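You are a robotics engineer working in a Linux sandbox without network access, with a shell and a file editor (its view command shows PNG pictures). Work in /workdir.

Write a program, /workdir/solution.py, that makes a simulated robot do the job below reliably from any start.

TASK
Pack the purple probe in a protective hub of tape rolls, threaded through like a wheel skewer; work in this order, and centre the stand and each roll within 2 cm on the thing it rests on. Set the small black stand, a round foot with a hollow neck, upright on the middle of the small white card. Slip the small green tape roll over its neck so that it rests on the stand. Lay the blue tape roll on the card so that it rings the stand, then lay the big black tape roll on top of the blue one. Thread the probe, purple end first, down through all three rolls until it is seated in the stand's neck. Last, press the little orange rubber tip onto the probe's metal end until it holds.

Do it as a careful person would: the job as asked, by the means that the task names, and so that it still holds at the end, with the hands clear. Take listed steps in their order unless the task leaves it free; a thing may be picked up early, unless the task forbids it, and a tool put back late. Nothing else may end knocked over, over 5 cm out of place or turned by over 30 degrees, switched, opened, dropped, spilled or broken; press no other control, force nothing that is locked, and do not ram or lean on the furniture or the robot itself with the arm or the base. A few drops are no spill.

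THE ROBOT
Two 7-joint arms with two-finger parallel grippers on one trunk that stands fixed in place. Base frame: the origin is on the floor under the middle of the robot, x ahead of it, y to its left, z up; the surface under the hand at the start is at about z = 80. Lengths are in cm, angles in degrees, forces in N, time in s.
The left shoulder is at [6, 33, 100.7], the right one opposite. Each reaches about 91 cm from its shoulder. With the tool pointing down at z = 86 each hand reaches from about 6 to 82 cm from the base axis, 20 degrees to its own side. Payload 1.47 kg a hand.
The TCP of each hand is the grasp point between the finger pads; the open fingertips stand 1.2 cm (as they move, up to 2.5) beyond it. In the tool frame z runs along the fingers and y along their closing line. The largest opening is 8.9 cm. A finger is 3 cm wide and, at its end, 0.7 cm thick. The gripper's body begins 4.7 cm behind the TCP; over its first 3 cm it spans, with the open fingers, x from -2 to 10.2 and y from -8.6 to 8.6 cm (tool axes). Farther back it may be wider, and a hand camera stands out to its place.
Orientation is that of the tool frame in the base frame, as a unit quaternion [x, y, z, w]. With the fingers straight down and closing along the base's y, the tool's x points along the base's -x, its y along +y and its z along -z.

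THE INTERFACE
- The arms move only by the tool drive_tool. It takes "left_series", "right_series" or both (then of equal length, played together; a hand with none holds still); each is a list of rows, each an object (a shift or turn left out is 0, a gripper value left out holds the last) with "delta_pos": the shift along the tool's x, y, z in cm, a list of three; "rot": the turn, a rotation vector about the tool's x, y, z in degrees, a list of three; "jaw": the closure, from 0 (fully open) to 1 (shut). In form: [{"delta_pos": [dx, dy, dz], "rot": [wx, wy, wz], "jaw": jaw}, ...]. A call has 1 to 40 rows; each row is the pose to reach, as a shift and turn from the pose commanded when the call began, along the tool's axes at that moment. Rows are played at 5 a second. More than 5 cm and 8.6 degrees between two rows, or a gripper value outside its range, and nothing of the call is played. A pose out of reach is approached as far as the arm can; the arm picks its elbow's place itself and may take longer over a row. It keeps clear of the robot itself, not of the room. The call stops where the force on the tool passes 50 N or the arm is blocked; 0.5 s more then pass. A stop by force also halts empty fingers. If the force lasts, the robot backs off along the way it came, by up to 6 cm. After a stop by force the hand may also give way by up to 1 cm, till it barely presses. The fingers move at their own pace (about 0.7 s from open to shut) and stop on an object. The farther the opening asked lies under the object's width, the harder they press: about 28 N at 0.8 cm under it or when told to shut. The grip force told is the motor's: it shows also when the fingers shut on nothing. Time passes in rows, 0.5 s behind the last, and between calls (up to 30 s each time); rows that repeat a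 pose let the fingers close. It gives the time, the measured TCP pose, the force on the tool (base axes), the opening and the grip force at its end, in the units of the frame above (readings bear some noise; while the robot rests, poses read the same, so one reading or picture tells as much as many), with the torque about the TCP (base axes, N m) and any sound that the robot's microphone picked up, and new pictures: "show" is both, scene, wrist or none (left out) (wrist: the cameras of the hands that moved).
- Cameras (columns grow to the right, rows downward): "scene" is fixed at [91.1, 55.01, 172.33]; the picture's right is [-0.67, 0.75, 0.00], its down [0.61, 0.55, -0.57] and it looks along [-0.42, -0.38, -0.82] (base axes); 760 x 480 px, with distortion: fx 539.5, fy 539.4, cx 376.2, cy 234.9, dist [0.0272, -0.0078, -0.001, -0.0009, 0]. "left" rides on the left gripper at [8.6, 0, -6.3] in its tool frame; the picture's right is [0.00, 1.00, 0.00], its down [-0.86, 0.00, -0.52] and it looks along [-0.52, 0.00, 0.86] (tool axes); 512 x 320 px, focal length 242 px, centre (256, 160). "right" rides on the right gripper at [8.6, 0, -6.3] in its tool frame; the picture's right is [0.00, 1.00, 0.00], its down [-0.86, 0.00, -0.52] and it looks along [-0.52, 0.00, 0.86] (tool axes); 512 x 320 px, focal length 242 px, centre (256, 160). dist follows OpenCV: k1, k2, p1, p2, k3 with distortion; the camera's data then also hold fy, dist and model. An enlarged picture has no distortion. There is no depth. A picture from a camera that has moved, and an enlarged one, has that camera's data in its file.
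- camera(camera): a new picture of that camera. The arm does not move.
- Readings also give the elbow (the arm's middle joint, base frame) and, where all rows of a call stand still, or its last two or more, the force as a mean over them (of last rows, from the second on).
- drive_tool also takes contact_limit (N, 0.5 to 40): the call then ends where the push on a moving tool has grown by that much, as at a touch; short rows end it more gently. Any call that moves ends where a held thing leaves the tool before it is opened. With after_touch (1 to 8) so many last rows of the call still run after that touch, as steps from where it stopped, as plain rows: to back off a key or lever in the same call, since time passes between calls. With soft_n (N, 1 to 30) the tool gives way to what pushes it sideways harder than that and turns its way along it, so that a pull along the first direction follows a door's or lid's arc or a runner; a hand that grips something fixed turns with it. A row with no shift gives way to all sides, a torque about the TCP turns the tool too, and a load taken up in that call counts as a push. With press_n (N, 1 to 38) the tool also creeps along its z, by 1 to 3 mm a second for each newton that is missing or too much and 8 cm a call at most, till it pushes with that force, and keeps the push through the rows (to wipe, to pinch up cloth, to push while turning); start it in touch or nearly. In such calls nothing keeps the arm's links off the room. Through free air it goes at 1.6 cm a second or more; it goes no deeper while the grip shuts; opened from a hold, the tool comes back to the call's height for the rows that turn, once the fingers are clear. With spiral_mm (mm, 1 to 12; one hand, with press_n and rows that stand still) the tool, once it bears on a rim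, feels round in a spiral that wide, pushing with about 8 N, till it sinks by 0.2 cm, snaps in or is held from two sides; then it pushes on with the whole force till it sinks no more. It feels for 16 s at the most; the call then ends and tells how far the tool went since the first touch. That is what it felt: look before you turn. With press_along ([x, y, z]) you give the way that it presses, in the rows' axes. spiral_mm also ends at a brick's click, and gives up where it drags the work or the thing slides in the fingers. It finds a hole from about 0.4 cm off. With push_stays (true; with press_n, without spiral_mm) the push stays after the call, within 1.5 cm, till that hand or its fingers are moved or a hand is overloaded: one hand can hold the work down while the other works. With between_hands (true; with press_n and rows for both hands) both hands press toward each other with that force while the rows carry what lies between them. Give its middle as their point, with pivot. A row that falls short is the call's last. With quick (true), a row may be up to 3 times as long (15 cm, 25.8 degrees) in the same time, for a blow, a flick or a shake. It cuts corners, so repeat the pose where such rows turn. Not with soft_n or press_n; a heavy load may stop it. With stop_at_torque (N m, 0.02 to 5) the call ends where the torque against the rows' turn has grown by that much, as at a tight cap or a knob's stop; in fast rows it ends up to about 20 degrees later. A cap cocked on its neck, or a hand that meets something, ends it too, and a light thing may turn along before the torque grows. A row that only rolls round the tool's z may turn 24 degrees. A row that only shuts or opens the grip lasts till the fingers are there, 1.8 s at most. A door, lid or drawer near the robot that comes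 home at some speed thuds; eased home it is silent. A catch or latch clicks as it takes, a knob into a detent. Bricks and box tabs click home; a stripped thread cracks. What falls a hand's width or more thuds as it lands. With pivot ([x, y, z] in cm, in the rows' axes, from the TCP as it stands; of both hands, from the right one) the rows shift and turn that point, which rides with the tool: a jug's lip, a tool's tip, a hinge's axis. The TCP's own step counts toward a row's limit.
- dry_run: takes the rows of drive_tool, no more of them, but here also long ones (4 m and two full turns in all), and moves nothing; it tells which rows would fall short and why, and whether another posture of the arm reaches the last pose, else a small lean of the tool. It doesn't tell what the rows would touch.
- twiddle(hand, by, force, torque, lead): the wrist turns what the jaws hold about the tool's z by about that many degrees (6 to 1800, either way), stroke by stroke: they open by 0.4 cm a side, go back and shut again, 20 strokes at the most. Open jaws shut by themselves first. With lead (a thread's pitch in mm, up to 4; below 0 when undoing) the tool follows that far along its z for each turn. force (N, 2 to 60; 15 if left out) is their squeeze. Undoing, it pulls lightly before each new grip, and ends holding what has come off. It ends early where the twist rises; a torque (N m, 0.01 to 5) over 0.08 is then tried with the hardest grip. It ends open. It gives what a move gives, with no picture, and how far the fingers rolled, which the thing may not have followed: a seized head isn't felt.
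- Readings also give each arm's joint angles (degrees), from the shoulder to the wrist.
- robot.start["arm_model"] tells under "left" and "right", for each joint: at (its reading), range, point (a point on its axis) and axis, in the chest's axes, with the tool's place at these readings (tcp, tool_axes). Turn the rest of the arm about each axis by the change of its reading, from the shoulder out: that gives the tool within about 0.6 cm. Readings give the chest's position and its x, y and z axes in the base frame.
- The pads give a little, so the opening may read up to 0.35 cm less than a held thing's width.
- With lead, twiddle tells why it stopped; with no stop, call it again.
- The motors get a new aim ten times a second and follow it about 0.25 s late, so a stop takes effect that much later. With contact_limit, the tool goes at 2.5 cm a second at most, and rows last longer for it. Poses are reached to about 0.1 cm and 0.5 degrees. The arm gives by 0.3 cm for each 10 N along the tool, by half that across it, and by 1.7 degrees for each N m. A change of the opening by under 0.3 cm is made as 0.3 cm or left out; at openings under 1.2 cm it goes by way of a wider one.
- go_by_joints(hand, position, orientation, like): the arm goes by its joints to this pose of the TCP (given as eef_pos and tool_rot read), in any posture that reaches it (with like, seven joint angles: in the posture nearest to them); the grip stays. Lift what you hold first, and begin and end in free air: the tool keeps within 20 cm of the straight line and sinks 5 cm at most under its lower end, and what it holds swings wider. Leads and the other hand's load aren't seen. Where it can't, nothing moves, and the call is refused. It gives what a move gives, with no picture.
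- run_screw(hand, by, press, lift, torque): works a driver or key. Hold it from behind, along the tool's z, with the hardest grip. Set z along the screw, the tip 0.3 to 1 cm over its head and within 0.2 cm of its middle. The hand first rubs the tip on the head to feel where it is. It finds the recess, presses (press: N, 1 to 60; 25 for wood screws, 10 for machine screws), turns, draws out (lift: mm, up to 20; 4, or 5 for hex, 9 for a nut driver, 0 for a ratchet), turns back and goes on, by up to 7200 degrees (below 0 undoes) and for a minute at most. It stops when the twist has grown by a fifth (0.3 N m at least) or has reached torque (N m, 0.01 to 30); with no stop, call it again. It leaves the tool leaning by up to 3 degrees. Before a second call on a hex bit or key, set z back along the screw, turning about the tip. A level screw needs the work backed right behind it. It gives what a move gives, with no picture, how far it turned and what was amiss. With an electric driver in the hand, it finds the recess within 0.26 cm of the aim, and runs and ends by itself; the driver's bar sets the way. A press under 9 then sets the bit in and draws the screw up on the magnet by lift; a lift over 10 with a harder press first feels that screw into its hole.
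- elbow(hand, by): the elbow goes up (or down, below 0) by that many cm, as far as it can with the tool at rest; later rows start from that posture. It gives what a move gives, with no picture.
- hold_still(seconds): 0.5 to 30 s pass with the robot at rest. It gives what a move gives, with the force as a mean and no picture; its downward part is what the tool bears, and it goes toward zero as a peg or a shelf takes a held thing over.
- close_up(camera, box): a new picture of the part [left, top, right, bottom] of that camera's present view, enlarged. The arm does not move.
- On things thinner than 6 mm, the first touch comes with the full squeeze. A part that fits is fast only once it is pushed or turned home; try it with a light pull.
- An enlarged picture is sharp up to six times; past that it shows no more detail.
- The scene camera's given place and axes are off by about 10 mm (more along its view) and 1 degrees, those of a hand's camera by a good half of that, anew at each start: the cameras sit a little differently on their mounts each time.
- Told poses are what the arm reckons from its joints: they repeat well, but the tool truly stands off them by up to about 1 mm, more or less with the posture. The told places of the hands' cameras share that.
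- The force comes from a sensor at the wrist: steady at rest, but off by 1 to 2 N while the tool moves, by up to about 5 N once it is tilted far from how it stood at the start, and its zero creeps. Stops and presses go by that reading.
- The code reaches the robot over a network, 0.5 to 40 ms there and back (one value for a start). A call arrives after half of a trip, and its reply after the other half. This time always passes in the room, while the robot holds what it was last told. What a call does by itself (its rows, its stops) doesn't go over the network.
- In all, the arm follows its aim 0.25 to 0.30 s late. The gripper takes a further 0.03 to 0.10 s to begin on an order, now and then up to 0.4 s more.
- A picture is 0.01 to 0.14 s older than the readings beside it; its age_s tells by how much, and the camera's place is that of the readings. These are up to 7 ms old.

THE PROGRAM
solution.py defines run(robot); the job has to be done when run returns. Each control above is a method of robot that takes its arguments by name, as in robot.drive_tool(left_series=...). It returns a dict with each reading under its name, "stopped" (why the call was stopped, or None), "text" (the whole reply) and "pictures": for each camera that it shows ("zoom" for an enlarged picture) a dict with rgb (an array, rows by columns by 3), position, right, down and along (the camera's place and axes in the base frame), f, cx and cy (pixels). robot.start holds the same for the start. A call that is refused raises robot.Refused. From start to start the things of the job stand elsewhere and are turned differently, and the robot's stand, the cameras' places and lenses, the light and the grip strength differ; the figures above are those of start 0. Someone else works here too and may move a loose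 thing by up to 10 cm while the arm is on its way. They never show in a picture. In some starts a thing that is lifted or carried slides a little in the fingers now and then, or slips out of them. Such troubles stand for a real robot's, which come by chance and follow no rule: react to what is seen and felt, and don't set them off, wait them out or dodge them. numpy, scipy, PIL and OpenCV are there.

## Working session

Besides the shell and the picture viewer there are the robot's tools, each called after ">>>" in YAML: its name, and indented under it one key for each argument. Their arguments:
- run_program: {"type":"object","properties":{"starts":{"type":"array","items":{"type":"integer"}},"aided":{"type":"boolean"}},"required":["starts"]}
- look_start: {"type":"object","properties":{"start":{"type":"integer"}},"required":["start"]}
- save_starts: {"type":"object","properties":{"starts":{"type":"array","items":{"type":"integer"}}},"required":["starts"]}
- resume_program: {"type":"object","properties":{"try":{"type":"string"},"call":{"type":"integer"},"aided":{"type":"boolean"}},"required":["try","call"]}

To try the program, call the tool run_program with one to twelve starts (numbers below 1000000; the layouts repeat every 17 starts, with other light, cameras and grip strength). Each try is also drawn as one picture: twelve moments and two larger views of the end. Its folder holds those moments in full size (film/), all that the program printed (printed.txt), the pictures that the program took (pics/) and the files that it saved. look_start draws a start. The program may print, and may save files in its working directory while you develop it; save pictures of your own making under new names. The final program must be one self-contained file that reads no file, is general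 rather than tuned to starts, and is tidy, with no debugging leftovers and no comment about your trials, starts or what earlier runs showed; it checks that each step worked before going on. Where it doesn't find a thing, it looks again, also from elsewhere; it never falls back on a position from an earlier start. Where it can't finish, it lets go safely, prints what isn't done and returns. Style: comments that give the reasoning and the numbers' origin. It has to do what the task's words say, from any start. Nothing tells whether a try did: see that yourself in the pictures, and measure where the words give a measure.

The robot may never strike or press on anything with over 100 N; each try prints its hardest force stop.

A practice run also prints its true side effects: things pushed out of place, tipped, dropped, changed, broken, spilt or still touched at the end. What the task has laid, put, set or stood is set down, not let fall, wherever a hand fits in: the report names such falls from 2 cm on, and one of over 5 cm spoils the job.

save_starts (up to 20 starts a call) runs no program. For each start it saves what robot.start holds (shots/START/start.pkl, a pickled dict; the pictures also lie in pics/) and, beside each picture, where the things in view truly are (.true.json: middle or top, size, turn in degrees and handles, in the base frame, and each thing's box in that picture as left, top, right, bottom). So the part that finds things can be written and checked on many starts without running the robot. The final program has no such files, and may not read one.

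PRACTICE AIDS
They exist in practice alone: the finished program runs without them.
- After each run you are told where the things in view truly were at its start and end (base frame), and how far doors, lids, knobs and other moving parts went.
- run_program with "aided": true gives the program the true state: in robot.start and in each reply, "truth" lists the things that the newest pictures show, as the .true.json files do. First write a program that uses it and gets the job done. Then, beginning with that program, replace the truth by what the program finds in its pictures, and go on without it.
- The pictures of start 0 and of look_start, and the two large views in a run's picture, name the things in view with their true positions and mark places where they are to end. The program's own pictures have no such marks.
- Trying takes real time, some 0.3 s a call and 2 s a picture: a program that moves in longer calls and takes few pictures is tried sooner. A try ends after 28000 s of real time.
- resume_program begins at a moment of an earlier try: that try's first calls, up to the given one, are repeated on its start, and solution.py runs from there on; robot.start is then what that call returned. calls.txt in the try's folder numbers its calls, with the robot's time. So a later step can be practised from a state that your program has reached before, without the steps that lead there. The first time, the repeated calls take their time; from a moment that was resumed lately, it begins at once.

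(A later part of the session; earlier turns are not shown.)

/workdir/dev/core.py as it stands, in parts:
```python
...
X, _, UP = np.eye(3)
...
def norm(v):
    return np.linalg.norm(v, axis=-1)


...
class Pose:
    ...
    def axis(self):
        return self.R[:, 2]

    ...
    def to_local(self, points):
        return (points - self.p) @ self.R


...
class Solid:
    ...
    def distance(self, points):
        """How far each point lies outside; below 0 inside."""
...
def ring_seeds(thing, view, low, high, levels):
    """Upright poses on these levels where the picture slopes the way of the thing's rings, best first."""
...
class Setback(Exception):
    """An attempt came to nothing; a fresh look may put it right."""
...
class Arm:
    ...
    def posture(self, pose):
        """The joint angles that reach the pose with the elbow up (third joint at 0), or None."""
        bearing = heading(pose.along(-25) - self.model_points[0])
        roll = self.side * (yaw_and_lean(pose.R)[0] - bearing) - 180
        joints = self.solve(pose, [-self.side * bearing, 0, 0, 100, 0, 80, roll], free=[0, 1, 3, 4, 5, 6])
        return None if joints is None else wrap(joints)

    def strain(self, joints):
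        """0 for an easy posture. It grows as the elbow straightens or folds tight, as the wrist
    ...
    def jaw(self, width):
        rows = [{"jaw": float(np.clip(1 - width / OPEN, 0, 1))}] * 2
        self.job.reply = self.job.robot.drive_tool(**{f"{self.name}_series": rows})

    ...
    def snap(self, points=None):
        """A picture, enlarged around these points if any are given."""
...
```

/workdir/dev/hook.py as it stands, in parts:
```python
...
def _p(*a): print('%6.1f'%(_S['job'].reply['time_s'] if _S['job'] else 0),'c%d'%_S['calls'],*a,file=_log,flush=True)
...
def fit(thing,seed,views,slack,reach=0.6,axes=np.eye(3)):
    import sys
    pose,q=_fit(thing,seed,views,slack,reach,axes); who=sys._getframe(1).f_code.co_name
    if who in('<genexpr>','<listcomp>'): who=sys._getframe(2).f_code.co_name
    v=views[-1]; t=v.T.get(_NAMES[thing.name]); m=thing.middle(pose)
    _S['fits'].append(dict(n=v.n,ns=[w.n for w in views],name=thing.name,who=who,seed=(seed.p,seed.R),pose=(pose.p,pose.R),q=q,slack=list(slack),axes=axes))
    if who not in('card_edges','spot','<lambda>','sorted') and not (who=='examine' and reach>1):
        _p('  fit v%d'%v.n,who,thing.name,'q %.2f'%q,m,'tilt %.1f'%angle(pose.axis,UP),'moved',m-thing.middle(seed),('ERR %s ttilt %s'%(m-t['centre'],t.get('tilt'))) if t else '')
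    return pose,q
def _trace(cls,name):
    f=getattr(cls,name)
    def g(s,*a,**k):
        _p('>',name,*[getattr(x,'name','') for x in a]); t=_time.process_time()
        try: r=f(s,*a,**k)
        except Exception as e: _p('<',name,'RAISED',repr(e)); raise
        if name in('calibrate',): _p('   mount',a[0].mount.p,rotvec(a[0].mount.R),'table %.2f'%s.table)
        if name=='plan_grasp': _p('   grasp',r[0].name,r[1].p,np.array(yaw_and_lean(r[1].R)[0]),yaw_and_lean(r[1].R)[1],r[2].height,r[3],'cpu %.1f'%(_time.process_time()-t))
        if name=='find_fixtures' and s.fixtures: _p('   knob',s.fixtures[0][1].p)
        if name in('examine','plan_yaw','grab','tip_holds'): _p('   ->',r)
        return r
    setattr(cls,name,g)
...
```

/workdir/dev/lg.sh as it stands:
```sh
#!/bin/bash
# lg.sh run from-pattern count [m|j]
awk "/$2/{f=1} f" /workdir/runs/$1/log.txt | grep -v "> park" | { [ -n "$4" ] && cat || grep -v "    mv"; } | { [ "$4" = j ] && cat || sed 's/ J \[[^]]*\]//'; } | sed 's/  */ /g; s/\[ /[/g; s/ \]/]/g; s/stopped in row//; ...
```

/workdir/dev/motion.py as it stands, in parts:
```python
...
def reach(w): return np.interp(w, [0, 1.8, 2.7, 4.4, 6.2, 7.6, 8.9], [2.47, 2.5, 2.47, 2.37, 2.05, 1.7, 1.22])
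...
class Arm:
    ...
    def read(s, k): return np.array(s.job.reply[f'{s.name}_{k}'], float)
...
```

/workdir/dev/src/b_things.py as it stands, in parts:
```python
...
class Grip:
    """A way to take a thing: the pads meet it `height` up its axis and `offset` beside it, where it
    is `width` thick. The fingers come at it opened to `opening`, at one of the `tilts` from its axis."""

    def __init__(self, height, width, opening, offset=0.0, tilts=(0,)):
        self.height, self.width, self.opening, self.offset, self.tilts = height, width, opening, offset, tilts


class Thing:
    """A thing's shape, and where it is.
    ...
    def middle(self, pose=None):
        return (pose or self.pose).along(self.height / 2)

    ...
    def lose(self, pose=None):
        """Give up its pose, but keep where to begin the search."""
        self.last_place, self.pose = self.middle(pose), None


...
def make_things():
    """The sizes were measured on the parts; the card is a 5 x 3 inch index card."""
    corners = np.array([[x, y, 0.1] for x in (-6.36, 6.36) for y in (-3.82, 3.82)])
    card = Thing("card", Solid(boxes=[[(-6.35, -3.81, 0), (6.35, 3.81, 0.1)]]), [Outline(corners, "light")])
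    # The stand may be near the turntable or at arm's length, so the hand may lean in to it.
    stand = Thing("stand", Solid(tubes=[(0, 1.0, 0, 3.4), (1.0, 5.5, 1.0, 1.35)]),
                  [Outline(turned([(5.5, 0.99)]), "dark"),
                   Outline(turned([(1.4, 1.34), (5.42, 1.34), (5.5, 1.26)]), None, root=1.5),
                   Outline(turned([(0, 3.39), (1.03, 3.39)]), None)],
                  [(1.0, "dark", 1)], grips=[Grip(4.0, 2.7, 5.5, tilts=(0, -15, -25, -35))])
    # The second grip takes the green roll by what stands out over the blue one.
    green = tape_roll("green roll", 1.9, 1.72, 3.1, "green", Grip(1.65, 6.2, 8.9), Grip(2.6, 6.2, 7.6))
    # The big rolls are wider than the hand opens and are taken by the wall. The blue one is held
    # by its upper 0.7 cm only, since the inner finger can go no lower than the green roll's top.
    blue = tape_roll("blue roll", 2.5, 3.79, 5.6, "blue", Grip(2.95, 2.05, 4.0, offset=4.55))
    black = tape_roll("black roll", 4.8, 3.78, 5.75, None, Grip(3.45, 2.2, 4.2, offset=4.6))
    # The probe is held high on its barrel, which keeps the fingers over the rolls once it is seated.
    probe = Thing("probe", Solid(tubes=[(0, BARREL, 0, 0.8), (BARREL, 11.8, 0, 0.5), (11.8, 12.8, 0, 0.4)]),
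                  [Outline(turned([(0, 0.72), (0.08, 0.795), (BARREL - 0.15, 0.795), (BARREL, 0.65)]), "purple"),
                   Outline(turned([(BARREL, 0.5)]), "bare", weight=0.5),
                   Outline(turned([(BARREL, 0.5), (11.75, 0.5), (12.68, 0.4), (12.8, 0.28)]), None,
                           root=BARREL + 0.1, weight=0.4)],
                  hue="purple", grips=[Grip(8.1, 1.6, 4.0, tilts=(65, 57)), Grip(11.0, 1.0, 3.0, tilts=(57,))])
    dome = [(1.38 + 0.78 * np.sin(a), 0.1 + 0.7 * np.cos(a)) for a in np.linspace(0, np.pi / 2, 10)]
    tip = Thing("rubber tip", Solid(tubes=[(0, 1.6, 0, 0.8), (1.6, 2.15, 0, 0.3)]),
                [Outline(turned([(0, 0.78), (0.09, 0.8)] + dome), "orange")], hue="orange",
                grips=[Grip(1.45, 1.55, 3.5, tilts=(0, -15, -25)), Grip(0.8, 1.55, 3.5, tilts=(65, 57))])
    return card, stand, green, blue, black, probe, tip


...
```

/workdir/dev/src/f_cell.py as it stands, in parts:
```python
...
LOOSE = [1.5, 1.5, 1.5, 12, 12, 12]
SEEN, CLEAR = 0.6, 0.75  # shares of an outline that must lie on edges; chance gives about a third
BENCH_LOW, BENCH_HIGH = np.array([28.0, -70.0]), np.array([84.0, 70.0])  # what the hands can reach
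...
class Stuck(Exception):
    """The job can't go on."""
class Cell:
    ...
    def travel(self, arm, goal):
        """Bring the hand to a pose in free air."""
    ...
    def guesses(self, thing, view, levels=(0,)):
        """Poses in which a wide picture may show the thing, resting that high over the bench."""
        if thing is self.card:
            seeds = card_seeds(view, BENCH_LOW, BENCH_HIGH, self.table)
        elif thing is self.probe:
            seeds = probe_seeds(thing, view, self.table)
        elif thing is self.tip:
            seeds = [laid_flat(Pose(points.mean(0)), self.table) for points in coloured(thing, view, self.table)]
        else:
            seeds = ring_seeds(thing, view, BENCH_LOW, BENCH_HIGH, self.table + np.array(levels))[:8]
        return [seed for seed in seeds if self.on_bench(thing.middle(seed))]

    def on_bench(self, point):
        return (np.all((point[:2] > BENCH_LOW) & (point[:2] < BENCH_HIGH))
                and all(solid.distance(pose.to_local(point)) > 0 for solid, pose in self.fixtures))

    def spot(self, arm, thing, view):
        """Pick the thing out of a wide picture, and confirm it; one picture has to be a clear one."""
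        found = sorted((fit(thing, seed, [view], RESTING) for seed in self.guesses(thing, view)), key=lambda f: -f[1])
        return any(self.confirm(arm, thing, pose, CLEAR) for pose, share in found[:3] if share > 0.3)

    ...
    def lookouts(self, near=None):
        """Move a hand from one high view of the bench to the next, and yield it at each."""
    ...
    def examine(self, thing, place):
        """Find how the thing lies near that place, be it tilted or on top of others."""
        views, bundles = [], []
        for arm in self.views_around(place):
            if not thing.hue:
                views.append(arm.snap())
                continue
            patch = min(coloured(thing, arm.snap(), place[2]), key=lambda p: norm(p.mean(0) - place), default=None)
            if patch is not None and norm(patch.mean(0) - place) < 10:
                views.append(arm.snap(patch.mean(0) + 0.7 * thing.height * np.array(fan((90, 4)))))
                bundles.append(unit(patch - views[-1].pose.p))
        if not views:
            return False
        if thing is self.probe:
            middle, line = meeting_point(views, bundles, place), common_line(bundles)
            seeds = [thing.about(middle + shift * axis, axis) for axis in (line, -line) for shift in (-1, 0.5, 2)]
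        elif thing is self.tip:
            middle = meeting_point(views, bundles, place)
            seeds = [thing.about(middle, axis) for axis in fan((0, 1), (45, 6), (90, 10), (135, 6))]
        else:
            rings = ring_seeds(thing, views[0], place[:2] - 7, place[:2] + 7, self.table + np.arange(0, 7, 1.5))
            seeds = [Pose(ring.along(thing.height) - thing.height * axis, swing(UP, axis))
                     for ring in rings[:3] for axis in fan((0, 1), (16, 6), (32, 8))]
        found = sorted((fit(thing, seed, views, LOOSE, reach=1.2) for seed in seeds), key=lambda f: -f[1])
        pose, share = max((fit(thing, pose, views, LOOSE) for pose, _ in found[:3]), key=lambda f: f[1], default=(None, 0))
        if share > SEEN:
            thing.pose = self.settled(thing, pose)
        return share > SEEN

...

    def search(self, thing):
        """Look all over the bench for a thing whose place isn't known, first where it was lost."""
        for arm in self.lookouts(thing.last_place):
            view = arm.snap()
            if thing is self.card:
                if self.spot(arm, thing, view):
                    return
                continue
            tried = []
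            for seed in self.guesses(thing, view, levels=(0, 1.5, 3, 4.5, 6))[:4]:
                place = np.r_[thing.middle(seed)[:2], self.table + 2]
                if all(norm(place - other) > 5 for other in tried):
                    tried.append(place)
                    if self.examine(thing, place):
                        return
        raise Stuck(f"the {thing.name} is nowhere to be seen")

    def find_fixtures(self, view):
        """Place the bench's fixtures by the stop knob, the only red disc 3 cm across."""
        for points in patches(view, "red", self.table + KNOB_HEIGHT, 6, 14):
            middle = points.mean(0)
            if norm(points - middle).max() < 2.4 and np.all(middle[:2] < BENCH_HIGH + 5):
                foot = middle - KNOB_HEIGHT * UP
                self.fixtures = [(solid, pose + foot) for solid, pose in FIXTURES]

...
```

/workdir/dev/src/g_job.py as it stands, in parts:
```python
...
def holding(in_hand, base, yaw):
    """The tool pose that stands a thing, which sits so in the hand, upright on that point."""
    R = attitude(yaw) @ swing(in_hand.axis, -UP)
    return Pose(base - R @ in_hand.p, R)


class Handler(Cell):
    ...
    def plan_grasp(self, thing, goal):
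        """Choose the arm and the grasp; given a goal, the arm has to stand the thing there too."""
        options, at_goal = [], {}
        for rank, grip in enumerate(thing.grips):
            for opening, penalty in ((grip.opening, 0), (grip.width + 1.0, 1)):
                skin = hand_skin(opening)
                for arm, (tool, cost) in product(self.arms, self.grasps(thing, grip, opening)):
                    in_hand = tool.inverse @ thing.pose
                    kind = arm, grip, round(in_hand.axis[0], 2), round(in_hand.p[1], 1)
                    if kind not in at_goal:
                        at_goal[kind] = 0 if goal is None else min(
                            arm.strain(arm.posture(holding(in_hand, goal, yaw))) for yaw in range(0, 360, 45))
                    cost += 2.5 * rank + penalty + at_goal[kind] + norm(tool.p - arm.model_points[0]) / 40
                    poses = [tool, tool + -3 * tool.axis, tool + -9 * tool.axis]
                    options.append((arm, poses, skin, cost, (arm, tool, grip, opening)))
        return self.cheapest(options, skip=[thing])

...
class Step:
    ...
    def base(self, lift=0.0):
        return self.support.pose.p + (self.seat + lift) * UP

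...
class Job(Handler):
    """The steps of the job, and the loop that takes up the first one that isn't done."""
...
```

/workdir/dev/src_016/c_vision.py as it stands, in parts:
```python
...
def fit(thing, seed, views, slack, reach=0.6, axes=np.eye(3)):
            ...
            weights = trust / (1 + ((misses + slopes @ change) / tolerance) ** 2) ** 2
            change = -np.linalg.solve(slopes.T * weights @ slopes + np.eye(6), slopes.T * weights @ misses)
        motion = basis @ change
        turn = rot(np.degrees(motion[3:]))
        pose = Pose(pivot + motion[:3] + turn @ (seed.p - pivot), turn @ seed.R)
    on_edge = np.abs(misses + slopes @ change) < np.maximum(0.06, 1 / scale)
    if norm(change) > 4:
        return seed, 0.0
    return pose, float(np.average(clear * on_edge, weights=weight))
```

```bash
cd /workdir/dev; python3 - <<'EOF'
import re
def sub(f,a,b,n=1):
    s=open('src/'+f).read(); assert s.count(a)>=1,(f,a); open('src/'+f,'w').write(s.replace(a,b) if n==0 else s.replace(a,b,n))
# spare grips
sub('b_things.py','''    is `width` thick. The fingers come at it opened to `opening`, at one of the `tilts` from its axis."""

    def __init__(self, height, width, opening, offset=0.0, tilts=(0,)):
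        self.height, self.width, self.opening, self.offset, self.tilts = height, width, opening, offset, tilts
''','''    is `width` thick. The fingers come at it opened to `opening`, at one of the `tilts` from its axis.
    A `makeshift` grip only serves to move the thing out of a tight place."""

    def __init__(self, height, width, opening, offset=0.0, tilts=(0,), makeshift=False):
        self.height, self.width, self.opening = height, width, opening
        self.offset, self.tilts, self.makeshift = offset, tilts, makeshift
''')
sub('b_things.py','Grip(2.6, 6.2, 7.6))','Grip(2.6, 6.2, 7.6, makeshift=True))')
sub('b_things.py','Grip(11.0, 1.0, 3.0, tilts=(57,))','Grip(11.0, 1.0, 3.0, tilts=(57,), makeshift=True)')
sub('g_job.py','''        for rank, grip in enumerate(thing.grips):
''','''        for rank, grip in enumerate(grip for grip in thing.grips if goal is None or not grip.makeshift):
''')
sub('f_cell.py','''            seeds = ring_seeds(thing, view, BENCH_LOW, BENCH_HIGH, self.table + np.array(levels))[:8]
        return [seed for seed in seeds if self.on_bench(thing.middle(seed))]

    def on_bench(self, point):
        return (np.all((point[:2] > BENCH_LOW) & (point[:2] < BENCH_HIGH))
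                and all(solid.distance(pose.to_local(point)) > 0 for solid, pose in self.fixtures))
''','''            seeds = ring_seeds(thing, view, BENCH_LOW, BENCH_HIGH, self.table + np.array(levels))
        return [seed for seed in seeds if self.on_bench(thing.middle(seed))][:8]

    def on_bench(self, point):
        """Whether the point is over the open bench top, within reach."""
        under = np.r_[point[:2], self.table + 1]
        return (np.all((point[:2] > BENCH_LOW) & (point[:2] < BENCH_HIGH))
                and all(solid.distance(pose.to_local(under)) > 0 for solid, pose in self.fixtures))
''')
sub('f_cell.py','''        pose, share = max((fit(thing, pose, views, LOOSE) for pose, _ in found[:3]), key=lambda f: f[1], default=(None, 0))
        if share > SEEN:
''','''        share, pose = max(((agreement(thing, pose, views), pose)
                           for pose in (fit(thing, pose, views, LOOSE)[0] for pose, _ in found[:4])),
                          key=lambda f: f[0], default=(0, None))
        if share > SEEN:
''')
sub('c_vision.py','''    return pose, float(np.average(clear * on_edge, weights=weight))
''','''    return pose, float(np.average(clear * on_edge, weights=weight))


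def agreement(thing, pose, views):
    """The mean share over views from several places; the arm's errors shift each by some 0.1 cm."""
    return np.mean([fit(thing, pose, [view], [0.1, 0.1, 0.1, 0.3, 0.3, 0.3], 0.3)[1] for view in views])
''')
s=open('src/f_cell.py').read()
a=s.index('    def search(self, thing):'); b=s.index('    def find_fixtures')
s=s[:a]+'''    def search(self, thing):
        """Look all over the bench for a thing whose place isn't known, first where it was lost."""
        tried = []
        for arm in self.lookouts(thing.last_place):
            view = arm.snap()
            # One picture doesn't tell how the tip lies, nor whether the probe is propped up.
            if not thing.hue and self.spot(arm, thing, view):
                return
            if thing is self.card:
                continue
            places = [thing.middle(seed) for seed in self.guesses(thing, view, levels=(0, 1.5, 3, 4.5, 6))[:2]]
            if thing.last_place is not None:
                places = sorted(places + [thing.last_place], key=lambda place: norm(place - thing.last_place))
            for place in (np.r_[place[:2], self.table + 2] for place in places):
                if all(norm(place - other) > 4 for other in tried):
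                    tried.append(place)
                    if self.examine(thing, place):
                        return
        raise Stuck(f"the {thing.name} is nowhere to be seen")

'''+s[b:]
open('src/f_cell.py','w').write(s)
sub('../hook.py',"if who not in('card_edges','spot','<lambda>','sorted') and not (who=='examine' and reach>1):","if who not in('card_edges','spot','<lambda>','sorted','agreement') and not (who=='examine' and reach>1) and not (who=='look_in_hand' and q<0.6):")
sub('../hook.py',"def _trace(cls,name):","""_agree=agreement
def agreement(thing,pose,views):
    q=_agree(thing,pose,views); _p('      agree %.2f'%q); return q
def _trace(cls,name):""")
EOF
cat > x_drop.py <<'EOF'

# forced drops near the hub (development only)
_DROP=__import__('json').load(open('/workdir/dev/drop.json'))
_hover=Job.hover; _done=set()
def _hover2(s,arm,step,yaw):
    th=step.thing
    if th.name not in _done and th.name in _DROP:
        _done.add(th.name)
        rs=np.random.RandomState(int(abs(s.robot.start['left_eef_pos'][0]*1000+s.robot.start['right_eef_pos'][1]*100))%100000+len(th.name)*7+_DROP['seed'])
        d=rs.uniform(*_DROP[th.name]); a=rs.uniform(0,6.28)
        goal=holding(arm.in_hand,step.base(step.lift)+d*np.array([np.cos(a),np.sin(a),0]),yaw)
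        s.travel(arm,goal+UP*0.0) if arm.strain(arm.posture(goal))<np.inf else s.travel(arm,holding(arm.in_hand,step.base(step.lift),yaw))
        print('FORCED DROP %s at %.1f'%(th.name,d)); _p('FORCED DROP',th.name,'%.1f'%d)
        th.lose(arm.carried); arm.load=None; arm.jaw(min(arm.width+1.5,8.9))
        raise Setback('dropped')
    return _hover(s,arm,step,yaw)
Job.hover=_hover2
EOF
echo '{"seed":0,"green roll":[0.8,5],"blue roll":[1,8],"black roll":[1,8],"probe":[0.5,6]}' > drop.json
python3 build.py hook.py x_drop.py
```

```text
(no output)
```

>>> run_program:
  starts: [0,2,5,6,7]
  aided: true

```text
start 0: the program ran to its end; ended at 289 s after 151 calls; force stops 0; side effects: none; picture: runs/019_start0/film.png
truly, at the start (base frame, cm): probe stand middle [69.8, 9.5, 82.7], turned -131.0 degrees; test log card middle [55.7, 7.7, 80.0], turned 77.0 degrees; insulating tape middle [49.7, 24.5, 80.9], turned 8.0 degrees; masking tape middle [60.2, 51.9, 81.2], turned -163.0 degrees; duct tape middle [45.9, -38.3, 82.4], turned 58.0 degrees; touch probe middle [45.6, -10.0, 80.8], turned -90.0 degrees; probe stand well top [69.8, 9.5, 80.8], turned -131.0 degrees; rubber tip middle [63.0, -2.0, 81.1], turned -90.0 degrees; meter switch middle [71.3, -16.7, 85.7], turned to 60.0 degrees (shut 0.0, open 60.0); log button middle [68.7, -23.5, 85.2], slid to -0.0 (shut 0.0, open 0.4)
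truly, at the end (base frame, cm): probe stand middle [55.8, 7.7, 82.8], turned -138.0 degrees; test log card middle [55.7, 7.7, 80.0], turned 77.0 degrees; insulating tape middle [43.3, 19.8, 80.9], turned 22.0 degrees; masking tape middle [64.2, 9.7, 81.8], turned -170.0 degrees; duct tape middle [45.9, -38.3, 82.4], turned 58.0 degrees; touch probe middle [45.6, -10.0, 80.8], turned -90.0 degrees; probe stand well top [55.8, 7.7, 80.9], turned -138.0 degrees
truly, parts that move: meter switch turns from 0 (shut) to 60 (open) degrees: 60 at the start, 60 to 60 on the way, 60 at the end; log button slides from 0 (shut) to 4 (open) mm: -0 at the start, -0 to -0 on the way, -0 at the end; turntable turns from 0 (shut) to 90 (open) degrees: 90 at the start, 90 to 90 on the way, 90 at the end; force plate slides from 0 (shut) to 0 (open) mm: -0 at the start, -0 to -0 on the way, -0 at the end; stop knob slides from 0 (shut) to 8 (open) mm: 0 at the start, 0 to 0 on the way, 0 at the end; plus jog button slides from 0 (shut) to 4 (open) mm: -0 at the start, -0 to -0 on the way, -0 at the end; tare button slides from 0 (shut) to 4 (open) mm: -0 at the start, -0 to -0 on the way, -0 at the end; minus jog button slides from 0 (shut) to 4 (open) mm: -0 at the start, -0 to -0 on the way, -0 at the end
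set the stand on the card: done
FORCED DROP green roll at 4.8
dropped; trying again
slip the green roll over its neck: done
FORCED DROP blue roll at 5.1
dropped; trying again
Stopped: no hand gets at the blue roll.
Not done: slip the green roll over its neck; lay the blue roll round the stand; lay the black roll on the blue one; seat the probe in the neck; press the rubber tip onto the probe.

start 2: the program ran to its end; ended at 975 s after 314 calls; force stops 0; side effects: duct tape tipped; duct tape on the floor; duct tape was dropped, not set down; picture: runs/019_start2/film.png
truly, at the start (base frame, cm): probe stand middle [72.5, 26.4, 82.8], turned 88.0 degrees; test log card middle [44.8, 9.5, 80.0], turned -179.0 degrees; insulating tape middle [62.5, 11.2, 80.9], turned -23.0 degrees; masking tape middle [49.4, 27.8, 81.2], turned 111.0 degrees; duct tape middle [45.7, -44.0, 82.4], turned -84.0 degrees; touch probe middle [45.6, -10.0, 80.8], turned -90.0 degrees; probe stand well top [72.6, 26.4, 80.9], turned 88.0 degrees; plus jog button middle [69.2, 37.3, 85.6], slid to -0.0 (shut 0.0, open 0.4); minus jog button middle [69.2, 41.3, 85.6], slid to -0.0 (shut 0.0, open 0.4); sweep button middle [69.2, 45.7, 85.6], slid to -0.0 (shut 0.0, open 0.4); stop knob middle [74.3, 34.9, 87.9], slid to 0.0 (shut 0.0, open 0.8); rubber tip middle [63.0, -2.0, 81.1], turned -90.0 degrees; home button middle [69.2, 49.7, 85.6], slid to -0.0 (shut 0.0, open 0.4); go button middle [69.2, 53.7, 85.6], slid to -0.0 (shut 0.0, open 0.4); speed dial middle [73.9, 47.3, 86.1], turned to 40.0 degrees (shut -40.0, open 40.0); log button middle [68.7, -23.5, 85.2], slid to -0.0 (shut 0.0, open 0.4)
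truly, at the end (base frame, cm): probe stand middle [44.9, 9.6, 82.8], turned 81.0 degrees; test log card middle [44.8, 9.5, 80.0], turned -179.0 degrees; insulating tape middle [45.0, 9.8, 82.3], turned -32.0 degrees; masking tape middle [45.1, 9.3, 81.3], turned 104.0 degrees; duct tape middle [49.6, 26.5, 2.4], turned 96.0 degrees; touch probe middle [45.6, -10.0, 80.8], turned -90.0 degrees; probe stand well top [44.9, 9.6, 80.9], turned 81.0 degrees
truly, parts that move: plus jog button slides from 0 (shut) to 4 (open) mm: -0 at the start, -0 to -0 on the way, -0 at the end; minus jog button slides from 0 (shut) to 4 (open) mm: -0 at the start, -0 to -0 on the way, -0 at the end; sweep button slides from 0 (shut) to 4 (open) mm: -0 at the start, -0 to -0 on the way, -0 at the end; stop knob slides from 0 (shut) to 8 (open) mm: 0 at the start, 0 to 0 on the way, 0 at the end; home button slides from 0 (shut) to 4 (open) mm: -0 at the start, -0 to -0 on the way, -0 at the end; go button slides from 0 (shut) to 4 (open) mm: -0 at the start, -0 to -0 on the way, -0 at the end; speed dial turns from -40 (shut) to 40 (open) degrees: 40 at the start, 40 to 40 on the way, 40 at the end; log button slides from 0 (shut) to 4 (open) mm: -0 at the start, -0 to -0 on the way, -0 at the end
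set the stand on the card: done
FORCED DROP green roll at 4.9
dropped; trying again
slip the green roll over its neck: done
FORCED DROP blue roll at 1.6
dropped; trying again
lay the blue roll round the stand: done
FORCED DROP black roll at 7.8
dropped; trying again
Stopped: the black roll is nowhere to be seen.
Not done: lay the black roll on the blue one; seat the probe in the neck; press the rubber tip onto the probe.

start 5: the program ran to its end; ended at 453 s after 234 calls; force stops 0; side effects: tape was dropped, not set down; picture: runs/019_start5/film.png
truly, at the start (base frame, cm): probe stand middle [69.5, -1.4, 82.7], turned 80.0 degrees; test log card middle [51.6, 3.2, 80.0], turned -73.0 degrees; insulating tape middle [62.0, 26.2, 80.9], turned 18.0 degrees; masking tape middle [47.5, 18.0, 81.2], turned -102.0 degrees; duct tape middle [47.7, -31.5, 82.4], turned -128.0 degrees; touch probe middle [45.6, -20.0, 80.8], turned -90.0 degrees; probe stand well top [69.5, -1.4, 80.8], turned 80.0 degrees; rubber tip middle [63.0, -12.0, 81.1], turned -90.0 degrees; meter switch middle [71.3, -26.7, 85.7], turned to 60.0 degrees (shut 0.0, open 60.0); log button middle [68.7, -33.5, 85.2], slid to -0.0 (shut 0.0, open 0.4); tare button middle [72.5, -31.3, 85.2], slid to -0.0 (shut 0.0, open 0.4); clear button middle [72.5, -35.7, 85.2], slid to -0.0 (shut 0.0, open 0.4); unit dial middle [71.3, -40.3, 85.7], turned to -40.0 degrees (shut -40.0, open 40.0); plus jog button middle [69.2, 27.3, 85.6], slid to -0.0 (shut 0.0, open 0.4); minus jog button middle [69.2, 31.3, 85.6], slid to -0.0 (shut 0.0, open 0.4); stop knob middle [74.3, 24.9, 87.9], slid to 0.0 (shut 0.0, open 0.8)
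truly, at the end (base frame, cm): probe stand middle [51.7, 3.0, 82.8], turned 83.0 degrees; test log card middle [51.6, 3.2, 80.0], turned -73.0 degrees; insulating tape middle [51.7, 2.8, 82.3], turned 26.0 degrees; masking tape middle [52.0, 3.0, 81.3], turned -92.0 degrees; duct tape middle [52.2, 2.9, 85.0], turned -125.0 degrees; touch probe middle [71.8, 4.9, 80.8], turned -130.0 degrees; probe stand well top [51.7, 3.0, 80.9], turned 83.0 degrees
truly, parts that move: meter switch turns from 0 (shut) to 60 (open) degrees: 60 at the start, 60 to 60 on the way, 60 at the end; log button slides from 0 (shut) to 4 (open) mm: -0 at the start, -0 to -0 on the way, -0 at the end; tare button slides from 0 (shut) to 4 (open) mm: -0 at the start, -0 to -0 on the way, -0 at the end; clear button slides from 0 (shut) to 4 (open) mm: -0 at the start, -0 to -0 on the way, -0 at the end; unit dial turns from -40 (shut) to 40 (open) degrees: -40 at the start, -40 to -40 on the way, -40 at the end; plus jog button slides from 0 (shut) to 4 (open) mm: -0 at the start, -0 to -0 on the way, -0 at the end; minus jog button slides from 0 (shut) to 4 (open) mm: -0 at the start, -0 to -0 on the way, -0 at the end; stop knob slides from 0 (shut) to 8 (open) mm: 0 at the start, 0 to 0 on the way, 0 at the end
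set the stand on the card: done
FORCED DROP green roll at 4.9
dropped; trying again
slip the green roll over its neck: done
FORCED DROP blue roll at 3.5
dropped; trying again
FORCED DROP black roll at 7.9
dropped; trying again
lay the black roll on the blue one: done
FORCED DROP probe at 5.8
dropped; trying again
Stopped: the probe is nowhere to be seen.
Not done: seat the probe in the neck; press the rubber tip onto the probe.

start 6: the program ran to its end; ended at 1589 s after 935 calls; force stops 0; side effects: none; picture: runs/019_start6/film.png
truly, at the start (base frame, cm): probe stand middle [66.1, 2.2, 82.7], turned 19.0 degrees; test log card middle [44.3, -7.4, 80.0], turned -172.0 degrees; insulating tape middle [48.5, 12.3, 80.9], turned 50.0 degrees; masking tape middle [50.6, 27.4, 81.2], turned 67.0 degrees; duct tape middle [38.9, -46.9, 82.4], turned 94.0 degrees; touch probe middle [40.6, -15.0, 80.8], turned -90.0 degrees; probe stand well top [66.1, 2.2, 80.8], turned 19.0 degrees; rubber tip middle [58.0, -7.0, 81.1], turned -90.0 degrees; meter switch middle [66.3, -21.7, 85.7], turned to 60.0 degrees (shut 0.0, open 60.0); log button middle [63.7, -28.5, 85.2], slid to -0.0 (shut 0.0, open 0.4); plus jog button middle [64.2, 32.3, 85.6], slid to -0.0 (shut 0.0, open 0.4); tare button middle [67.5, -26.3, 85.2], slid to -0.0 (shut 0.0, open 0.4); clear button middle [67.5, -30.7, 85.2], slid to -0.0 (shut 0.0, open 0.4); minus jog button middle [64.2, 36.3, 85.6], slid to -0.0 (shut 0.0, open 0.4); stop knob middle [69.3, 29.9, 87.9], slid to 0.0 (shut 0.0, open 0.8); unit dial middle [66.3, -35.3, 85.7], turned to -40.0 degrees (shut -40.0, open 40.0)
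truly, at the end (base frame, cm): probe stand middle [44.3, -7.3, 82.8], turned 14.0 degrees; test log card middle [44.3, -7.4, 80.0], turned -172.0 degrees; insulating tape middle [44.4, -7.3, 82.3], turned 36.0 degrees; masking tape middle [44.2, -7.4, 81.3], turned 23.0 degrees; duct tape middle [44.3, -7.4, 85.0], turned 82.0 degrees; touch probe middle [41.5, 12.1, 80.8], turned -30.0 degrees; probe stand well top [44.3, -7.3, 80.9], turned 14.0 degrees; home button middle [64.2, 44.7, 85.6], slid to -0.0 (shut 0.0, open 0.4); sweep button middle [64.2, 40.7, 85.6], slid to -0.0 (shut 0.0, open 0.4); minus jog button middle [64.2, 36.3, 85.6], slid to -0.0 (shut 0.0, open 0.4); 100 g test weight middle [64.0, -52.5, 82.6], turned -90.0 degrees; 50 g test weight middle [64.0, -49.1, 82.2], turned -90.0 degrees; 20 g test weight middle [64.0, -46.3, 81.9], turned -90.0 degrees; 200 g test weight middle [64.0, -56.5, 83.1], turned -90.0 degrees; weight block middle [64.0, -51.9, 80.8], turned -90.0 degrees; plus jog button middle [64.2, 32.3, 85.6], slid to -0.0 (shut 0.0, open 0.4)
truly, parts that move: meter switch turns from 0 (shut) to 60 (open) degrees: 60 at the start, 60 to 60 on the way, 60 at the end; log button slides from 0 (shut) to 4 (open) mm: -0 at the start, -0 to -0 on the way, -0 at the end; plus jog button slides from 0 (shut) to 4 (open) mm: -0 at the start, -0 to -0 on the way, -0 at the end; tare button slides from 0 (shut) to 4 (open) mm: -0 at the start, -0 to -0 on the way, -0 at the end; clear button slides from 0 (shut) to 4 (open) mm: -0 at the start, -0 to -0 on the way, -0 at the end; minus jog button slides from 0 (shut) to 4 (open) mm: -0 at the start, -0 to -0 on the way, -0 at the end; stop knob slides from 0 (shut) to 8 (open) mm: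 0 at the start, 0 to 0 on the way, 0 at the end; unit dial turns from -40 (shut) to 40 (open) degrees: -40 at the start, -40 to -40 on the way, -40 at the end
set the stand on the card: done
FORCED DROP green roll at 4.5
dropped; trying again
slip the green roll over its neck: done
FORCED DROP blue roll at 2.7
dropped; trying again
lay the blue roll round the stand: done
FORCED DROP black roll at 7.2
dropped; trying again
lay the black roll on the blue one: done
FORCED DROP probe at 4.0
dropped; trying again
the probe keeps shifting in the fingers; trying again
the probe does not go down onto the stand; trying again
the probe does not go down onto the stand; trying again
the probe slipped out of the fingers; trying again
the probe does not go down onto the stand; trying again
the probe does not go down onto the stand; trying again
the probe slipped out of the fingers; trying again
the probe does not go down onto the stand; trying again
the probe does not go down onto the stand; trying again
the probe does not go down onto the stand; trying again
the probe slipped out of the fingers; trying again
the probe slipped out of the fingers; trying again
the probe does not go down onto the stand; trying again
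the probe does not go down onto the stand; trying again
the probe does not go down onto the stand; trying again
the probe does not go down onto the stand; trying again
Stopped: too many attempts came to nothing.
Not done: seat the probe in the neck; press the rubber tip onto the probe.

start 7: the program ran to its end; ended at 505 s after 152 calls; force stops 0; side effects: insulating tape tipped; picture: runs/019_start7/film.png
truly, at the start (base frame, cm): probe stand middle [62.0, 6.7, 82.7], turned 70.0 degrees; test log card middle [41.4, -2.7, 80.0], turned -73.0 degrees; insulating tape middle [46.2, 16.0, 80.9], turned -137.0 degrees; masking tape middle [44.0, 35.7, 81.2], turned 147.0 degrees; duct tape middle [50.1, -46.1, 82.4], turned -144.0 degrees; touch probe middle [40.6, -20.0, 80.8], turned -90.0 degrees; probe stand well top [62.0, 6.7, 80.8], turned 70.0 degrees; plus jog button middle [64.2, 27.3, 85.6], slid to -0.0 (shut 0.0, open 0.4); minus jog button middle [64.2, 31.3, 85.6], slid to -0.0 (shut 0.0, open 0.4); sweep button middle [64.2, 35.7, 85.6], slid to -0.0 (shut 0.0, open 0.4); stop knob middle [69.3, 24.9, 87.9], slid to 0.0 (shut 0.0, open 0.8); rubber tip middle [58.0, -12.0, 81.1], turned -90.0 degrees; speed dial middle [68.9, 37.3, 86.1], turned to 40.0 degrees (shut -40.0, open 40.0); angle dial middle [73.1, 30.7, 86.1], turned to 120.0 degrees (shut -120.0, open 120.0); meter switch middle [66.3, -26.7, 85.7], turned to 60.0 degrees (shut 0.0, open 60.0); log button middle [63.7, -33.5, 85.2], slid to -0.0 (shut 0.0, open 0.4)
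truly, at the end (base frame, cm): probe stand middle [41.5, -2.8, 82.8], turned 43.0 degrees; test log card middle [41.4, -2.7, 80.0], turned -73.0 degrees; insulating tape middle [39.8, 7.1, 83.1], turned 60.0 degrees; masking tape middle [44.0, 35.7, 81.2], turned 147.0 degrees; duct tape middle [50.1, -46.1, 82.4], turned -144.0 degrees; touch probe middle [40.6, -20.0, 80.8], turned -90.0 degrees; probe stand well top [41.5, -2.8, 80.9], turned 43.0 degrees; go button middle [64.2, 43.7, 85.6], slid to -0.0 (shut 0.0, open 0.4); home button middle [64.2, 39.7, 85.6], slid to -0.0 (shut 0.0, open 0.4); sweep button middle [64.2, 35.7, 85.6], slid to -0.0 (shut 0.0, open 0.4); 20 g test weight middle [64.0, -51.3, 81.9], turned -90.0 degrees; log button middle [63.7, -33.5, 85.2], slid to -0.0 (shut 0.0, open 0.4); 50 g test weight middle [64.0, -54.1, 82.2], turned -90.0 degrees; unit dial middle [66.3, -40.3, 85.7], turned to -40.0 degrees (shut -40.0, open 40.0); 100 g test weight middle [64.0, -57.5, 82.6], turned -90.0 degrees; minus jog button middle [64.2, 31.3, 85.6], slid to -0.0 (shut 0.0, open 0.4)
truly, parts that move: plus jog button slides from 0 (shut) to 4 (open) mm: -0 at the start, -0 to -0 on the way, -0 at the end; minus jog button slides from 0 (shut) to 4 (open) mm: -0 at the start, -0 to -0 on the way, -0 at the end; sweep button slides from 0 (shut) to 4 (open) mm: -0 at the start, -0 to -0 on the way, -0 at the end; stop knob slides from 0 (shut) to 8 (open) mm: 0 at the start, 0 to 0 on the way, 0 at the end; speed dial turns from -40 (shut) to 40 (open) degrees: 40 at the start, 40 to 40 on the way, 40 at the end; angle dial turns from -120 (shut) to 120 (open) degrees: 120 at the start, 120 to 120 on the way, 120 at the end; meter switch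 turns from 0 (shut) to 60 (open) degrees: 60 at the start, 60 to 60 on the way, 60 at the end; log button slides from 0 (shut) to 4 (open) mm: -0 at the start, -0 to -0 on the way, -0 at the end
set the stand on the card: done
FORCED DROP green roll at 2.5
dropped; trying again
Stopped: no hand gets at the green roll.
Not done: slip the green roll over its neck; lay the blue roll round the stand; lay the black roll on the blue one; seat the probe in the neck; press the rubber tip onto the probe.
```

```bash
cd /workdir/dev; ./lg.sh 019_start6 "pick probe" 130 m | grep -v "agree\|plan_yaw" | cut -c1-135
```

```text
c175 > pick probe 
c175 > plan_grasp probe 
c175 grasp left [38.39 -14.68 83.03] -0.3755200684021389 [0. -33. 0.] 8.1 2.6 cpu 0.1
c176 mv l 14 [33.78 -14.63 90.11] w 2.81 F [-1. 0.9 -0.2] 
c177 mv l 2 [33.78 -14.63 90.12] w 2.53 F [-0.7 0.9 -0.1] 
c178 v63 confirm probe q 0.94 [40.74 -15. 80.76] tilt 90.0 ERR [0.14 0. -0.04] ttilt 90
c178 v63 confirm probe q 0.93 [40.72 -14.99 80.77] tilt 90.0 ERR [0.12 0.01 -0.03] ttilt 90
c179 mv l 4 contact=5 [36.6 -14.97 86.38] w 2.53 F [-0.9 0.7 0.2] 
c180 v64 confirm probe q 0.87 [40.79 -15.01 80.77] tilt 90.0 ERR [0.19 -0.01 -0.03] ttilt 90
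c180 v64 confirm probe q 0.86 [40.71 -15.01 80.81] tilt 90.0 ERR [0.11 -0.01 0.01] ttilt 90
c180 > grab left probe 
c181 mv l 16 contact=5 [38.69 -15.03 83.03] w 2.53 F [-1.1 0.8 0.] 
c182 mv l 2 [38.69 -15.04 83.04] w 1.61 F [-0.9 0.7 0.] 
c183 mv l 3 [38.68 -15.02 84.04] w 1.61 F [-0.8 0.8 -0.9] 
c183 -> True
c183 > set_down left 
c183 -> 60
c183 > inspect_support left stand 
c184 mv l 11 [38.77 -15.05 106.04] w 1.61 F [-0.7 1. -1.] 
c185 mv l 0 [43.7 -8.14 105.98] w 1.61 F [1.5 -4.8 -0.5] 
c186 mv l 4 [43.65 -8.22 96.86] w 1.61 F [1.2 -4.8 -0.5] 
c187 v65 confirm stand q 0.91 [44.36 -7.43 82.82] tilt 0.0 ERR [0.06 -0.13 0.02] ttilt 0
c187 v65 confirm stand q 0.92 [44.19 -7.4 83.04] tilt 3.6 ERR [-0.11 -0.1 0.24] ttilt 0
c188 mv l 3 [43.91 -1.75 96.89] w 1.61 F [1.4 -4.8 -0.3] 
c188 FORCED DROP probe 4.0
c189 mv l 2 [43.93 -1.74 96.88] w 3.08 F [1.4 -4.8 0.1] 
c189 < set_down RAISED Setback('dropped')
c189 > search probe
c190 mv l 4 [43.89 -1.83 106.] w 3.08 F [1.5 -4.8 0.1] 
c191 mv l 0 [29.96 48.04 107.98] w 3.08 F [0. -0.1 -0.1] 
c192 mv r 19 [38.43 -3.81 108.08] w 3.47 F [0.6 -0.2 0.] 
c193 > examine probe 
c194 mv r 6 [39.52 -6.45 106.03] w 3.47 F [0.3 -0.3 0.1] 
c197 mv r 0 [46.91 -11.47 105.96] w 3.47 F [0.6 -0.4 -0.1] 
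c198 mv r 1 [46.81 -11.45 104.86] w 3.47 F [0.6 -0.4 -0.1] 
c201 mv r 15 [49.7 1.61 104.91] w 3.47 F [0.2 -0.7 0.] 
c203 mv r 15 [36.25 2.23 104.71] w 3.47 F [0.3 -0.1 0.2] 
c205 v73 <genexpr> probe q 0.89 [42.69 -3.91 90.3] tilt 178.7 ERR [-0.11 -0.21 -3.5] ttilt 0
c205 v73 <genexpr> probe q 0.86 [42.7 -3.92 90.33] tilt 178.6 ERR [-0.1 -0.22 -3.47] ttilt 0
c205 v73 <genexpr> probe q 0.89 [42.71 -3.92 90.34] tilt 178.5 ERR [-0.09 -0.22 -3.46] ttilt 0
c205 v73 <genexpr> probe q 0.84 [42.63 -3.84 93.87] tilt 0.9 ERR [-0.17 -0.14 0.07] ttilt 0
c205 -> True
c205 > pick probe 
c205 > plan_grasp probe 
c205 grasp right [42.49 -5.03 96.15] -94.89003156754877 [-0.84 64.48 -0.] 8.1 4.0 cpu 0.8
c206 mv r 15 [41.74 -12.65 99.74] w 3.47 F [0.9 0.1 0.2] 
c207 mv r 2 [41.72 -12.66 99.83] w 4.0 F [0.6 -0.1 0.1] 
c208 v74 confirm probe q 0.60 [42.62 -3.92 93.87] tilt 0.8 ERR [-0.18 -0.22 0.07] ttilt 0
c208 v74 confirm probe q 0.95 [42.64 -3.61 93.43] tilt 1.2 ERR [-0.16 0.09 -0.37] ttilt 0
c209 mv r 4 contact=5 [42.15 -8.56 97.48] w 4.0 F [0.7 -0.3 0.1] 
c210 v75 confirm probe q 0.96 [42.65 -3.7 93.43] tilt 1.2 ERR [-0.15 -0. -0.37] ttilt 0
c210 v75 confirm probe q 0.91 [42.65 -3.74 93.52] tilt 0.8 ERR [-0.15 -0.04 -0.28] ttilt 0
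c210 > grab right probe 
c211 mv r 17 contact=5 [42.6 -4.85 95.74] w 4.0 F [0.9 -0.2 -0.1] 
c212 mv r 2 [42.61 -4.86 95.75] w 1.61 F [0.9 -1. 0.2] 
c213 mv r 3 [42.57 -4.84 96.7] w 1.61 F [0.9 0.1 -0.6] 
c213 -> True
c213 > set_down right 
c213 -> 270
c213 > inspect_support right stand 
c214 mv r 6 [50.41 -8.72 97.11] w 1.61 F [1. -0.1 -0.8] 
c215 v76 confirm stand q 0.98 [44.13 -7.49 82.82] tilt 0.0 ERR [-0.17 -0.19 0.02] ttilt 0
c215 v76 confirm stand q 0.62 [44.97 -7.12 82.64] tilt 18.6 ERR [0.67 0.18 -0.16] ttilt 0
c216 mv r 5 [44.06 -8.61 97.14] w 1.61 F [0.8 -0.3 -0.6] 
c217 v77 look_in_hand probe q 0.72 [43.93 -7.51 94.74] tilt 0.6 ERR [-0.07 -0.11 -0.46] ttilt 1
c217 v77 look_in_hand probe q 0.72 [43.93 -7.51 94.74] tilt 0.6 ERR [-0.07 -0.11 -0.46] ttilt 1
c217 v77 look_in_hand probe q 0.80 [43.95 -7.08 95.06] tilt 11.4 ERR [-0.05 0.32 -0.14] ttilt 1
c217 v77 look_in_hand probe q 0.72 [43.93 -7.47 94.55] tilt 0.5 ERR [-0.07 -0.07 -0.65] ttilt 1
c217 v77 look_in_hand probe q 0.81 [43.96 -7.06 94.94] tilt 11.3 ERR [-0.04 0.34 -0.26] ttilt 1
c217 v77 look_in_hand probe q 0.62 [43.95 -7.41 94.2] tilt 0.5 ERR [-0.05 -0.01 -1.] ttilt 1
c218 mv r 2 [44.32 -8.61 97.12] w 1.61 F [0.8 -0.4 -0.8] 
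c219 v78 look_in_hand probe q 0.63 [44.18 -7.47 94.82] tilt 1.1 ERR [-0.12 0.33 -0.18] ttilt 10
c219 v78 look_in_hand probe q 0.63 [44.18 -7.47 94.82] tilt 1.1 ERR [-0.12 0.33 -0.18] ttilt 10
c219 v78 look_in_hand probe q 0.69 [44.14 -7.98 94.88] tilt 10.6 ERR [-0.16 -0.18 -0.12] ttilt 10
c219 v78 look_in_hand probe q 0.66 [44.19 -7.55 94.59] tilt 0.6 ERR [-0.11 0.25 -0.41] ttilt 10
c219 v78 look_in_hand probe q 0.70 [44.14 -7.97 94.59] tilt 11.1 ERR [-0.16 -0.17 -0.41] ttilt 10
c219 v78 look_in_hand probe q 0.61 [44.21 -7.54 94.06] tilt 0.4 ERR [-0.09 0.26 -0.94] ttilt 10
c219 v78 look_in_hand probe q 0.61 [44.14 -8. 94.15] tilt 11.4 ERR [-0.16 -0.2 -0.85] ttilt 10
c219 v78 look_in_hand probe q 0.60 [44.24 -7.36 93.86] tilt 3.6 ERR [-0.06 0.44 -1.14] ttilt 10
c220 mv r 2 [44.18 -8.52 96.76] w 1.61 F [1.2 0.1 -0.8] 
c221 v79 look_in_hand probe q 0.71 [44.05 -7.45 94.38] tilt 0.3 ERR [-0.15 -0.15 -0.42] ttilt 1
c221 v79 look_in_hand probe q 0.71 [44.05 -7.45 94.38] tilt 0.3 ERR [-0.15 -0.15 -0.42] ttilt 1
c221 v79 look_in_hand probe q 0.62 [44.06 -7.9 94.78] tilt 7.6 ERR [-0.14 -0.6 -0.02] ttilt 1
c221 v79 look_in_hand probe q 0.79 [44.11 -7.02 94.67] tilt 10.7 ERR [-0.09 0.28 -0.13] ttilt 1
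c221 v79 look_in_hand probe q 0.71 [44.06 -7.42 94.21] tilt 0.4 ERR [-0.14 -0.12 -0.59] ttilt 1
c221 v79 look_in_hand probe q 0.72 [44.12 -6.84 94.63] tilt 14.6 ERR [-0.08 0.46 -0.17] ttilt 1
c222 mv r 2 [44.32 -8.61 97.21] w 1.61 F [1.2 -0.2 -1.] 
c223 v80 look_in_hand probe q 0.65 [44.19 -7.52 94.86] tilt 0.2 ERR [-0.11 0.28 -0.24] ttilt 10
c223 v80 look_in_hand probe q 0.65 [44.19 -7.52 94.86] tilt 0.2 ERR [-0.11 0.28 -0.24] ttilt 10
c223 v80 look_in_hand probe q 0.68 [44.14 -7.98 94.94] tilt 10.6 ERR [-0.16 -0.18 -0.16] ttilt 10
c223 v80 look_in_hand probe q 0.69 [44.14 -7.98 94.68] tilt 11.0 ERR [-0.16 -0.18 -0.42] ttilt 10
c223 v80 look_in_hand probe q 0.63 [44.15 -8. 94.21] tilt 11.3 ERR [-0.15 -0.2 -0.89] ttilt 10
c223 v80 look_in_hand probe q 0.71 [44.22 -7.34 94.67] tilt 4.1 ERR [-0.08 0.46 -0.43] ttilt 10
c223 < set_down RAISED Setback('the probe keeps shifting in the fingers')
c223 > put_down right
c224 mv r 13 [41.59 10.8 92.3] w 1.61 F [0.6 -0.3 -0.9] 
c225 mv r 20 contact=3.0 [41.61 10.8 88.63] w 1.61 F [1.1 -0.3 0.1]  18  TOUCH
c225 > release right
c226 mv r 2 [41.61 10.8 88.63] w 3.24 F [0.8 -0.5 0.1] 
c227 mv r 6 [41.8 4.06 94.48] w 3.24 F [0.7 -0.5 -0.4] 
c227 > search probe
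c228 mv r 5 [41.83 3.98 105.91] w 3.24 F [0.9 -0.6 -0.2] 
c229 mv r 0 [30.01 -47.99 108.] w 3.24 F [1.1 -0.5 0.] 
c230 mv l 15 [37.99 11.89 108.01] w 3.08 F [-1.3 0.8 -0.3] 
c231 > examine probe 
c232 mv l 5 [37.95 13.98 106.06] w 3.08 F [-0.5 -0.2 0.] 
c235 mv l 15 [35.71 5.13 104.8] w 3.08 F [-0.1 -0.1 -0.1] 
c238 mv l 0 [49.21 7.32 105.98] w 3.08 F [0. -0.1 -0.1] 
c239 mv l 1 [49.17 7.35 104.71] w 3.08 F [0. -0.1 -0.1] 
c242 mv l 15 [44.53 20.19 104.76] w 3.08 F [-0.2 -0.2 -0.1] 
c244 v89 <genexpr> probe q 0.63 [42.1 16.55 80.78] tilt 89.8 ERR [0.1 -0.05 -0.02] ttilt 90
c244 v89 <genexpr> probe q 0.52 [41.99 15.34 80.77] tilt 89.9 ERR [-0.01 -1.26 -0.03] ttilt 90
c244 v89 <genexpr> probe q 0.51 [41.79 12.89 80.75] tilt 89.8 ERR [-0.21 -3.71 -0.05] ttilt 90
c244 v89 <genexpr> probe q 0.51 [41.79 12.89 80.76] tilt 89.8 ERR [-0.21 -3.71 -0.04] ttilt 90
c244 -> True
c244 > pick probe 
c244 > plan_grasp probe 
c244 grasp left [42.25 18.27 83.02] -94.90833364204292 [0. -25. 0.] 8.1 4.0 cpu 0.1
c245 mv l 6 [42.64 21.85 90.55] w 3.08 F [0. -1.6 -0.2] 
c246 mv l 2 [42.65 21.76 90.55] w 4.0 F [0.3 -1.6 0.] 
```

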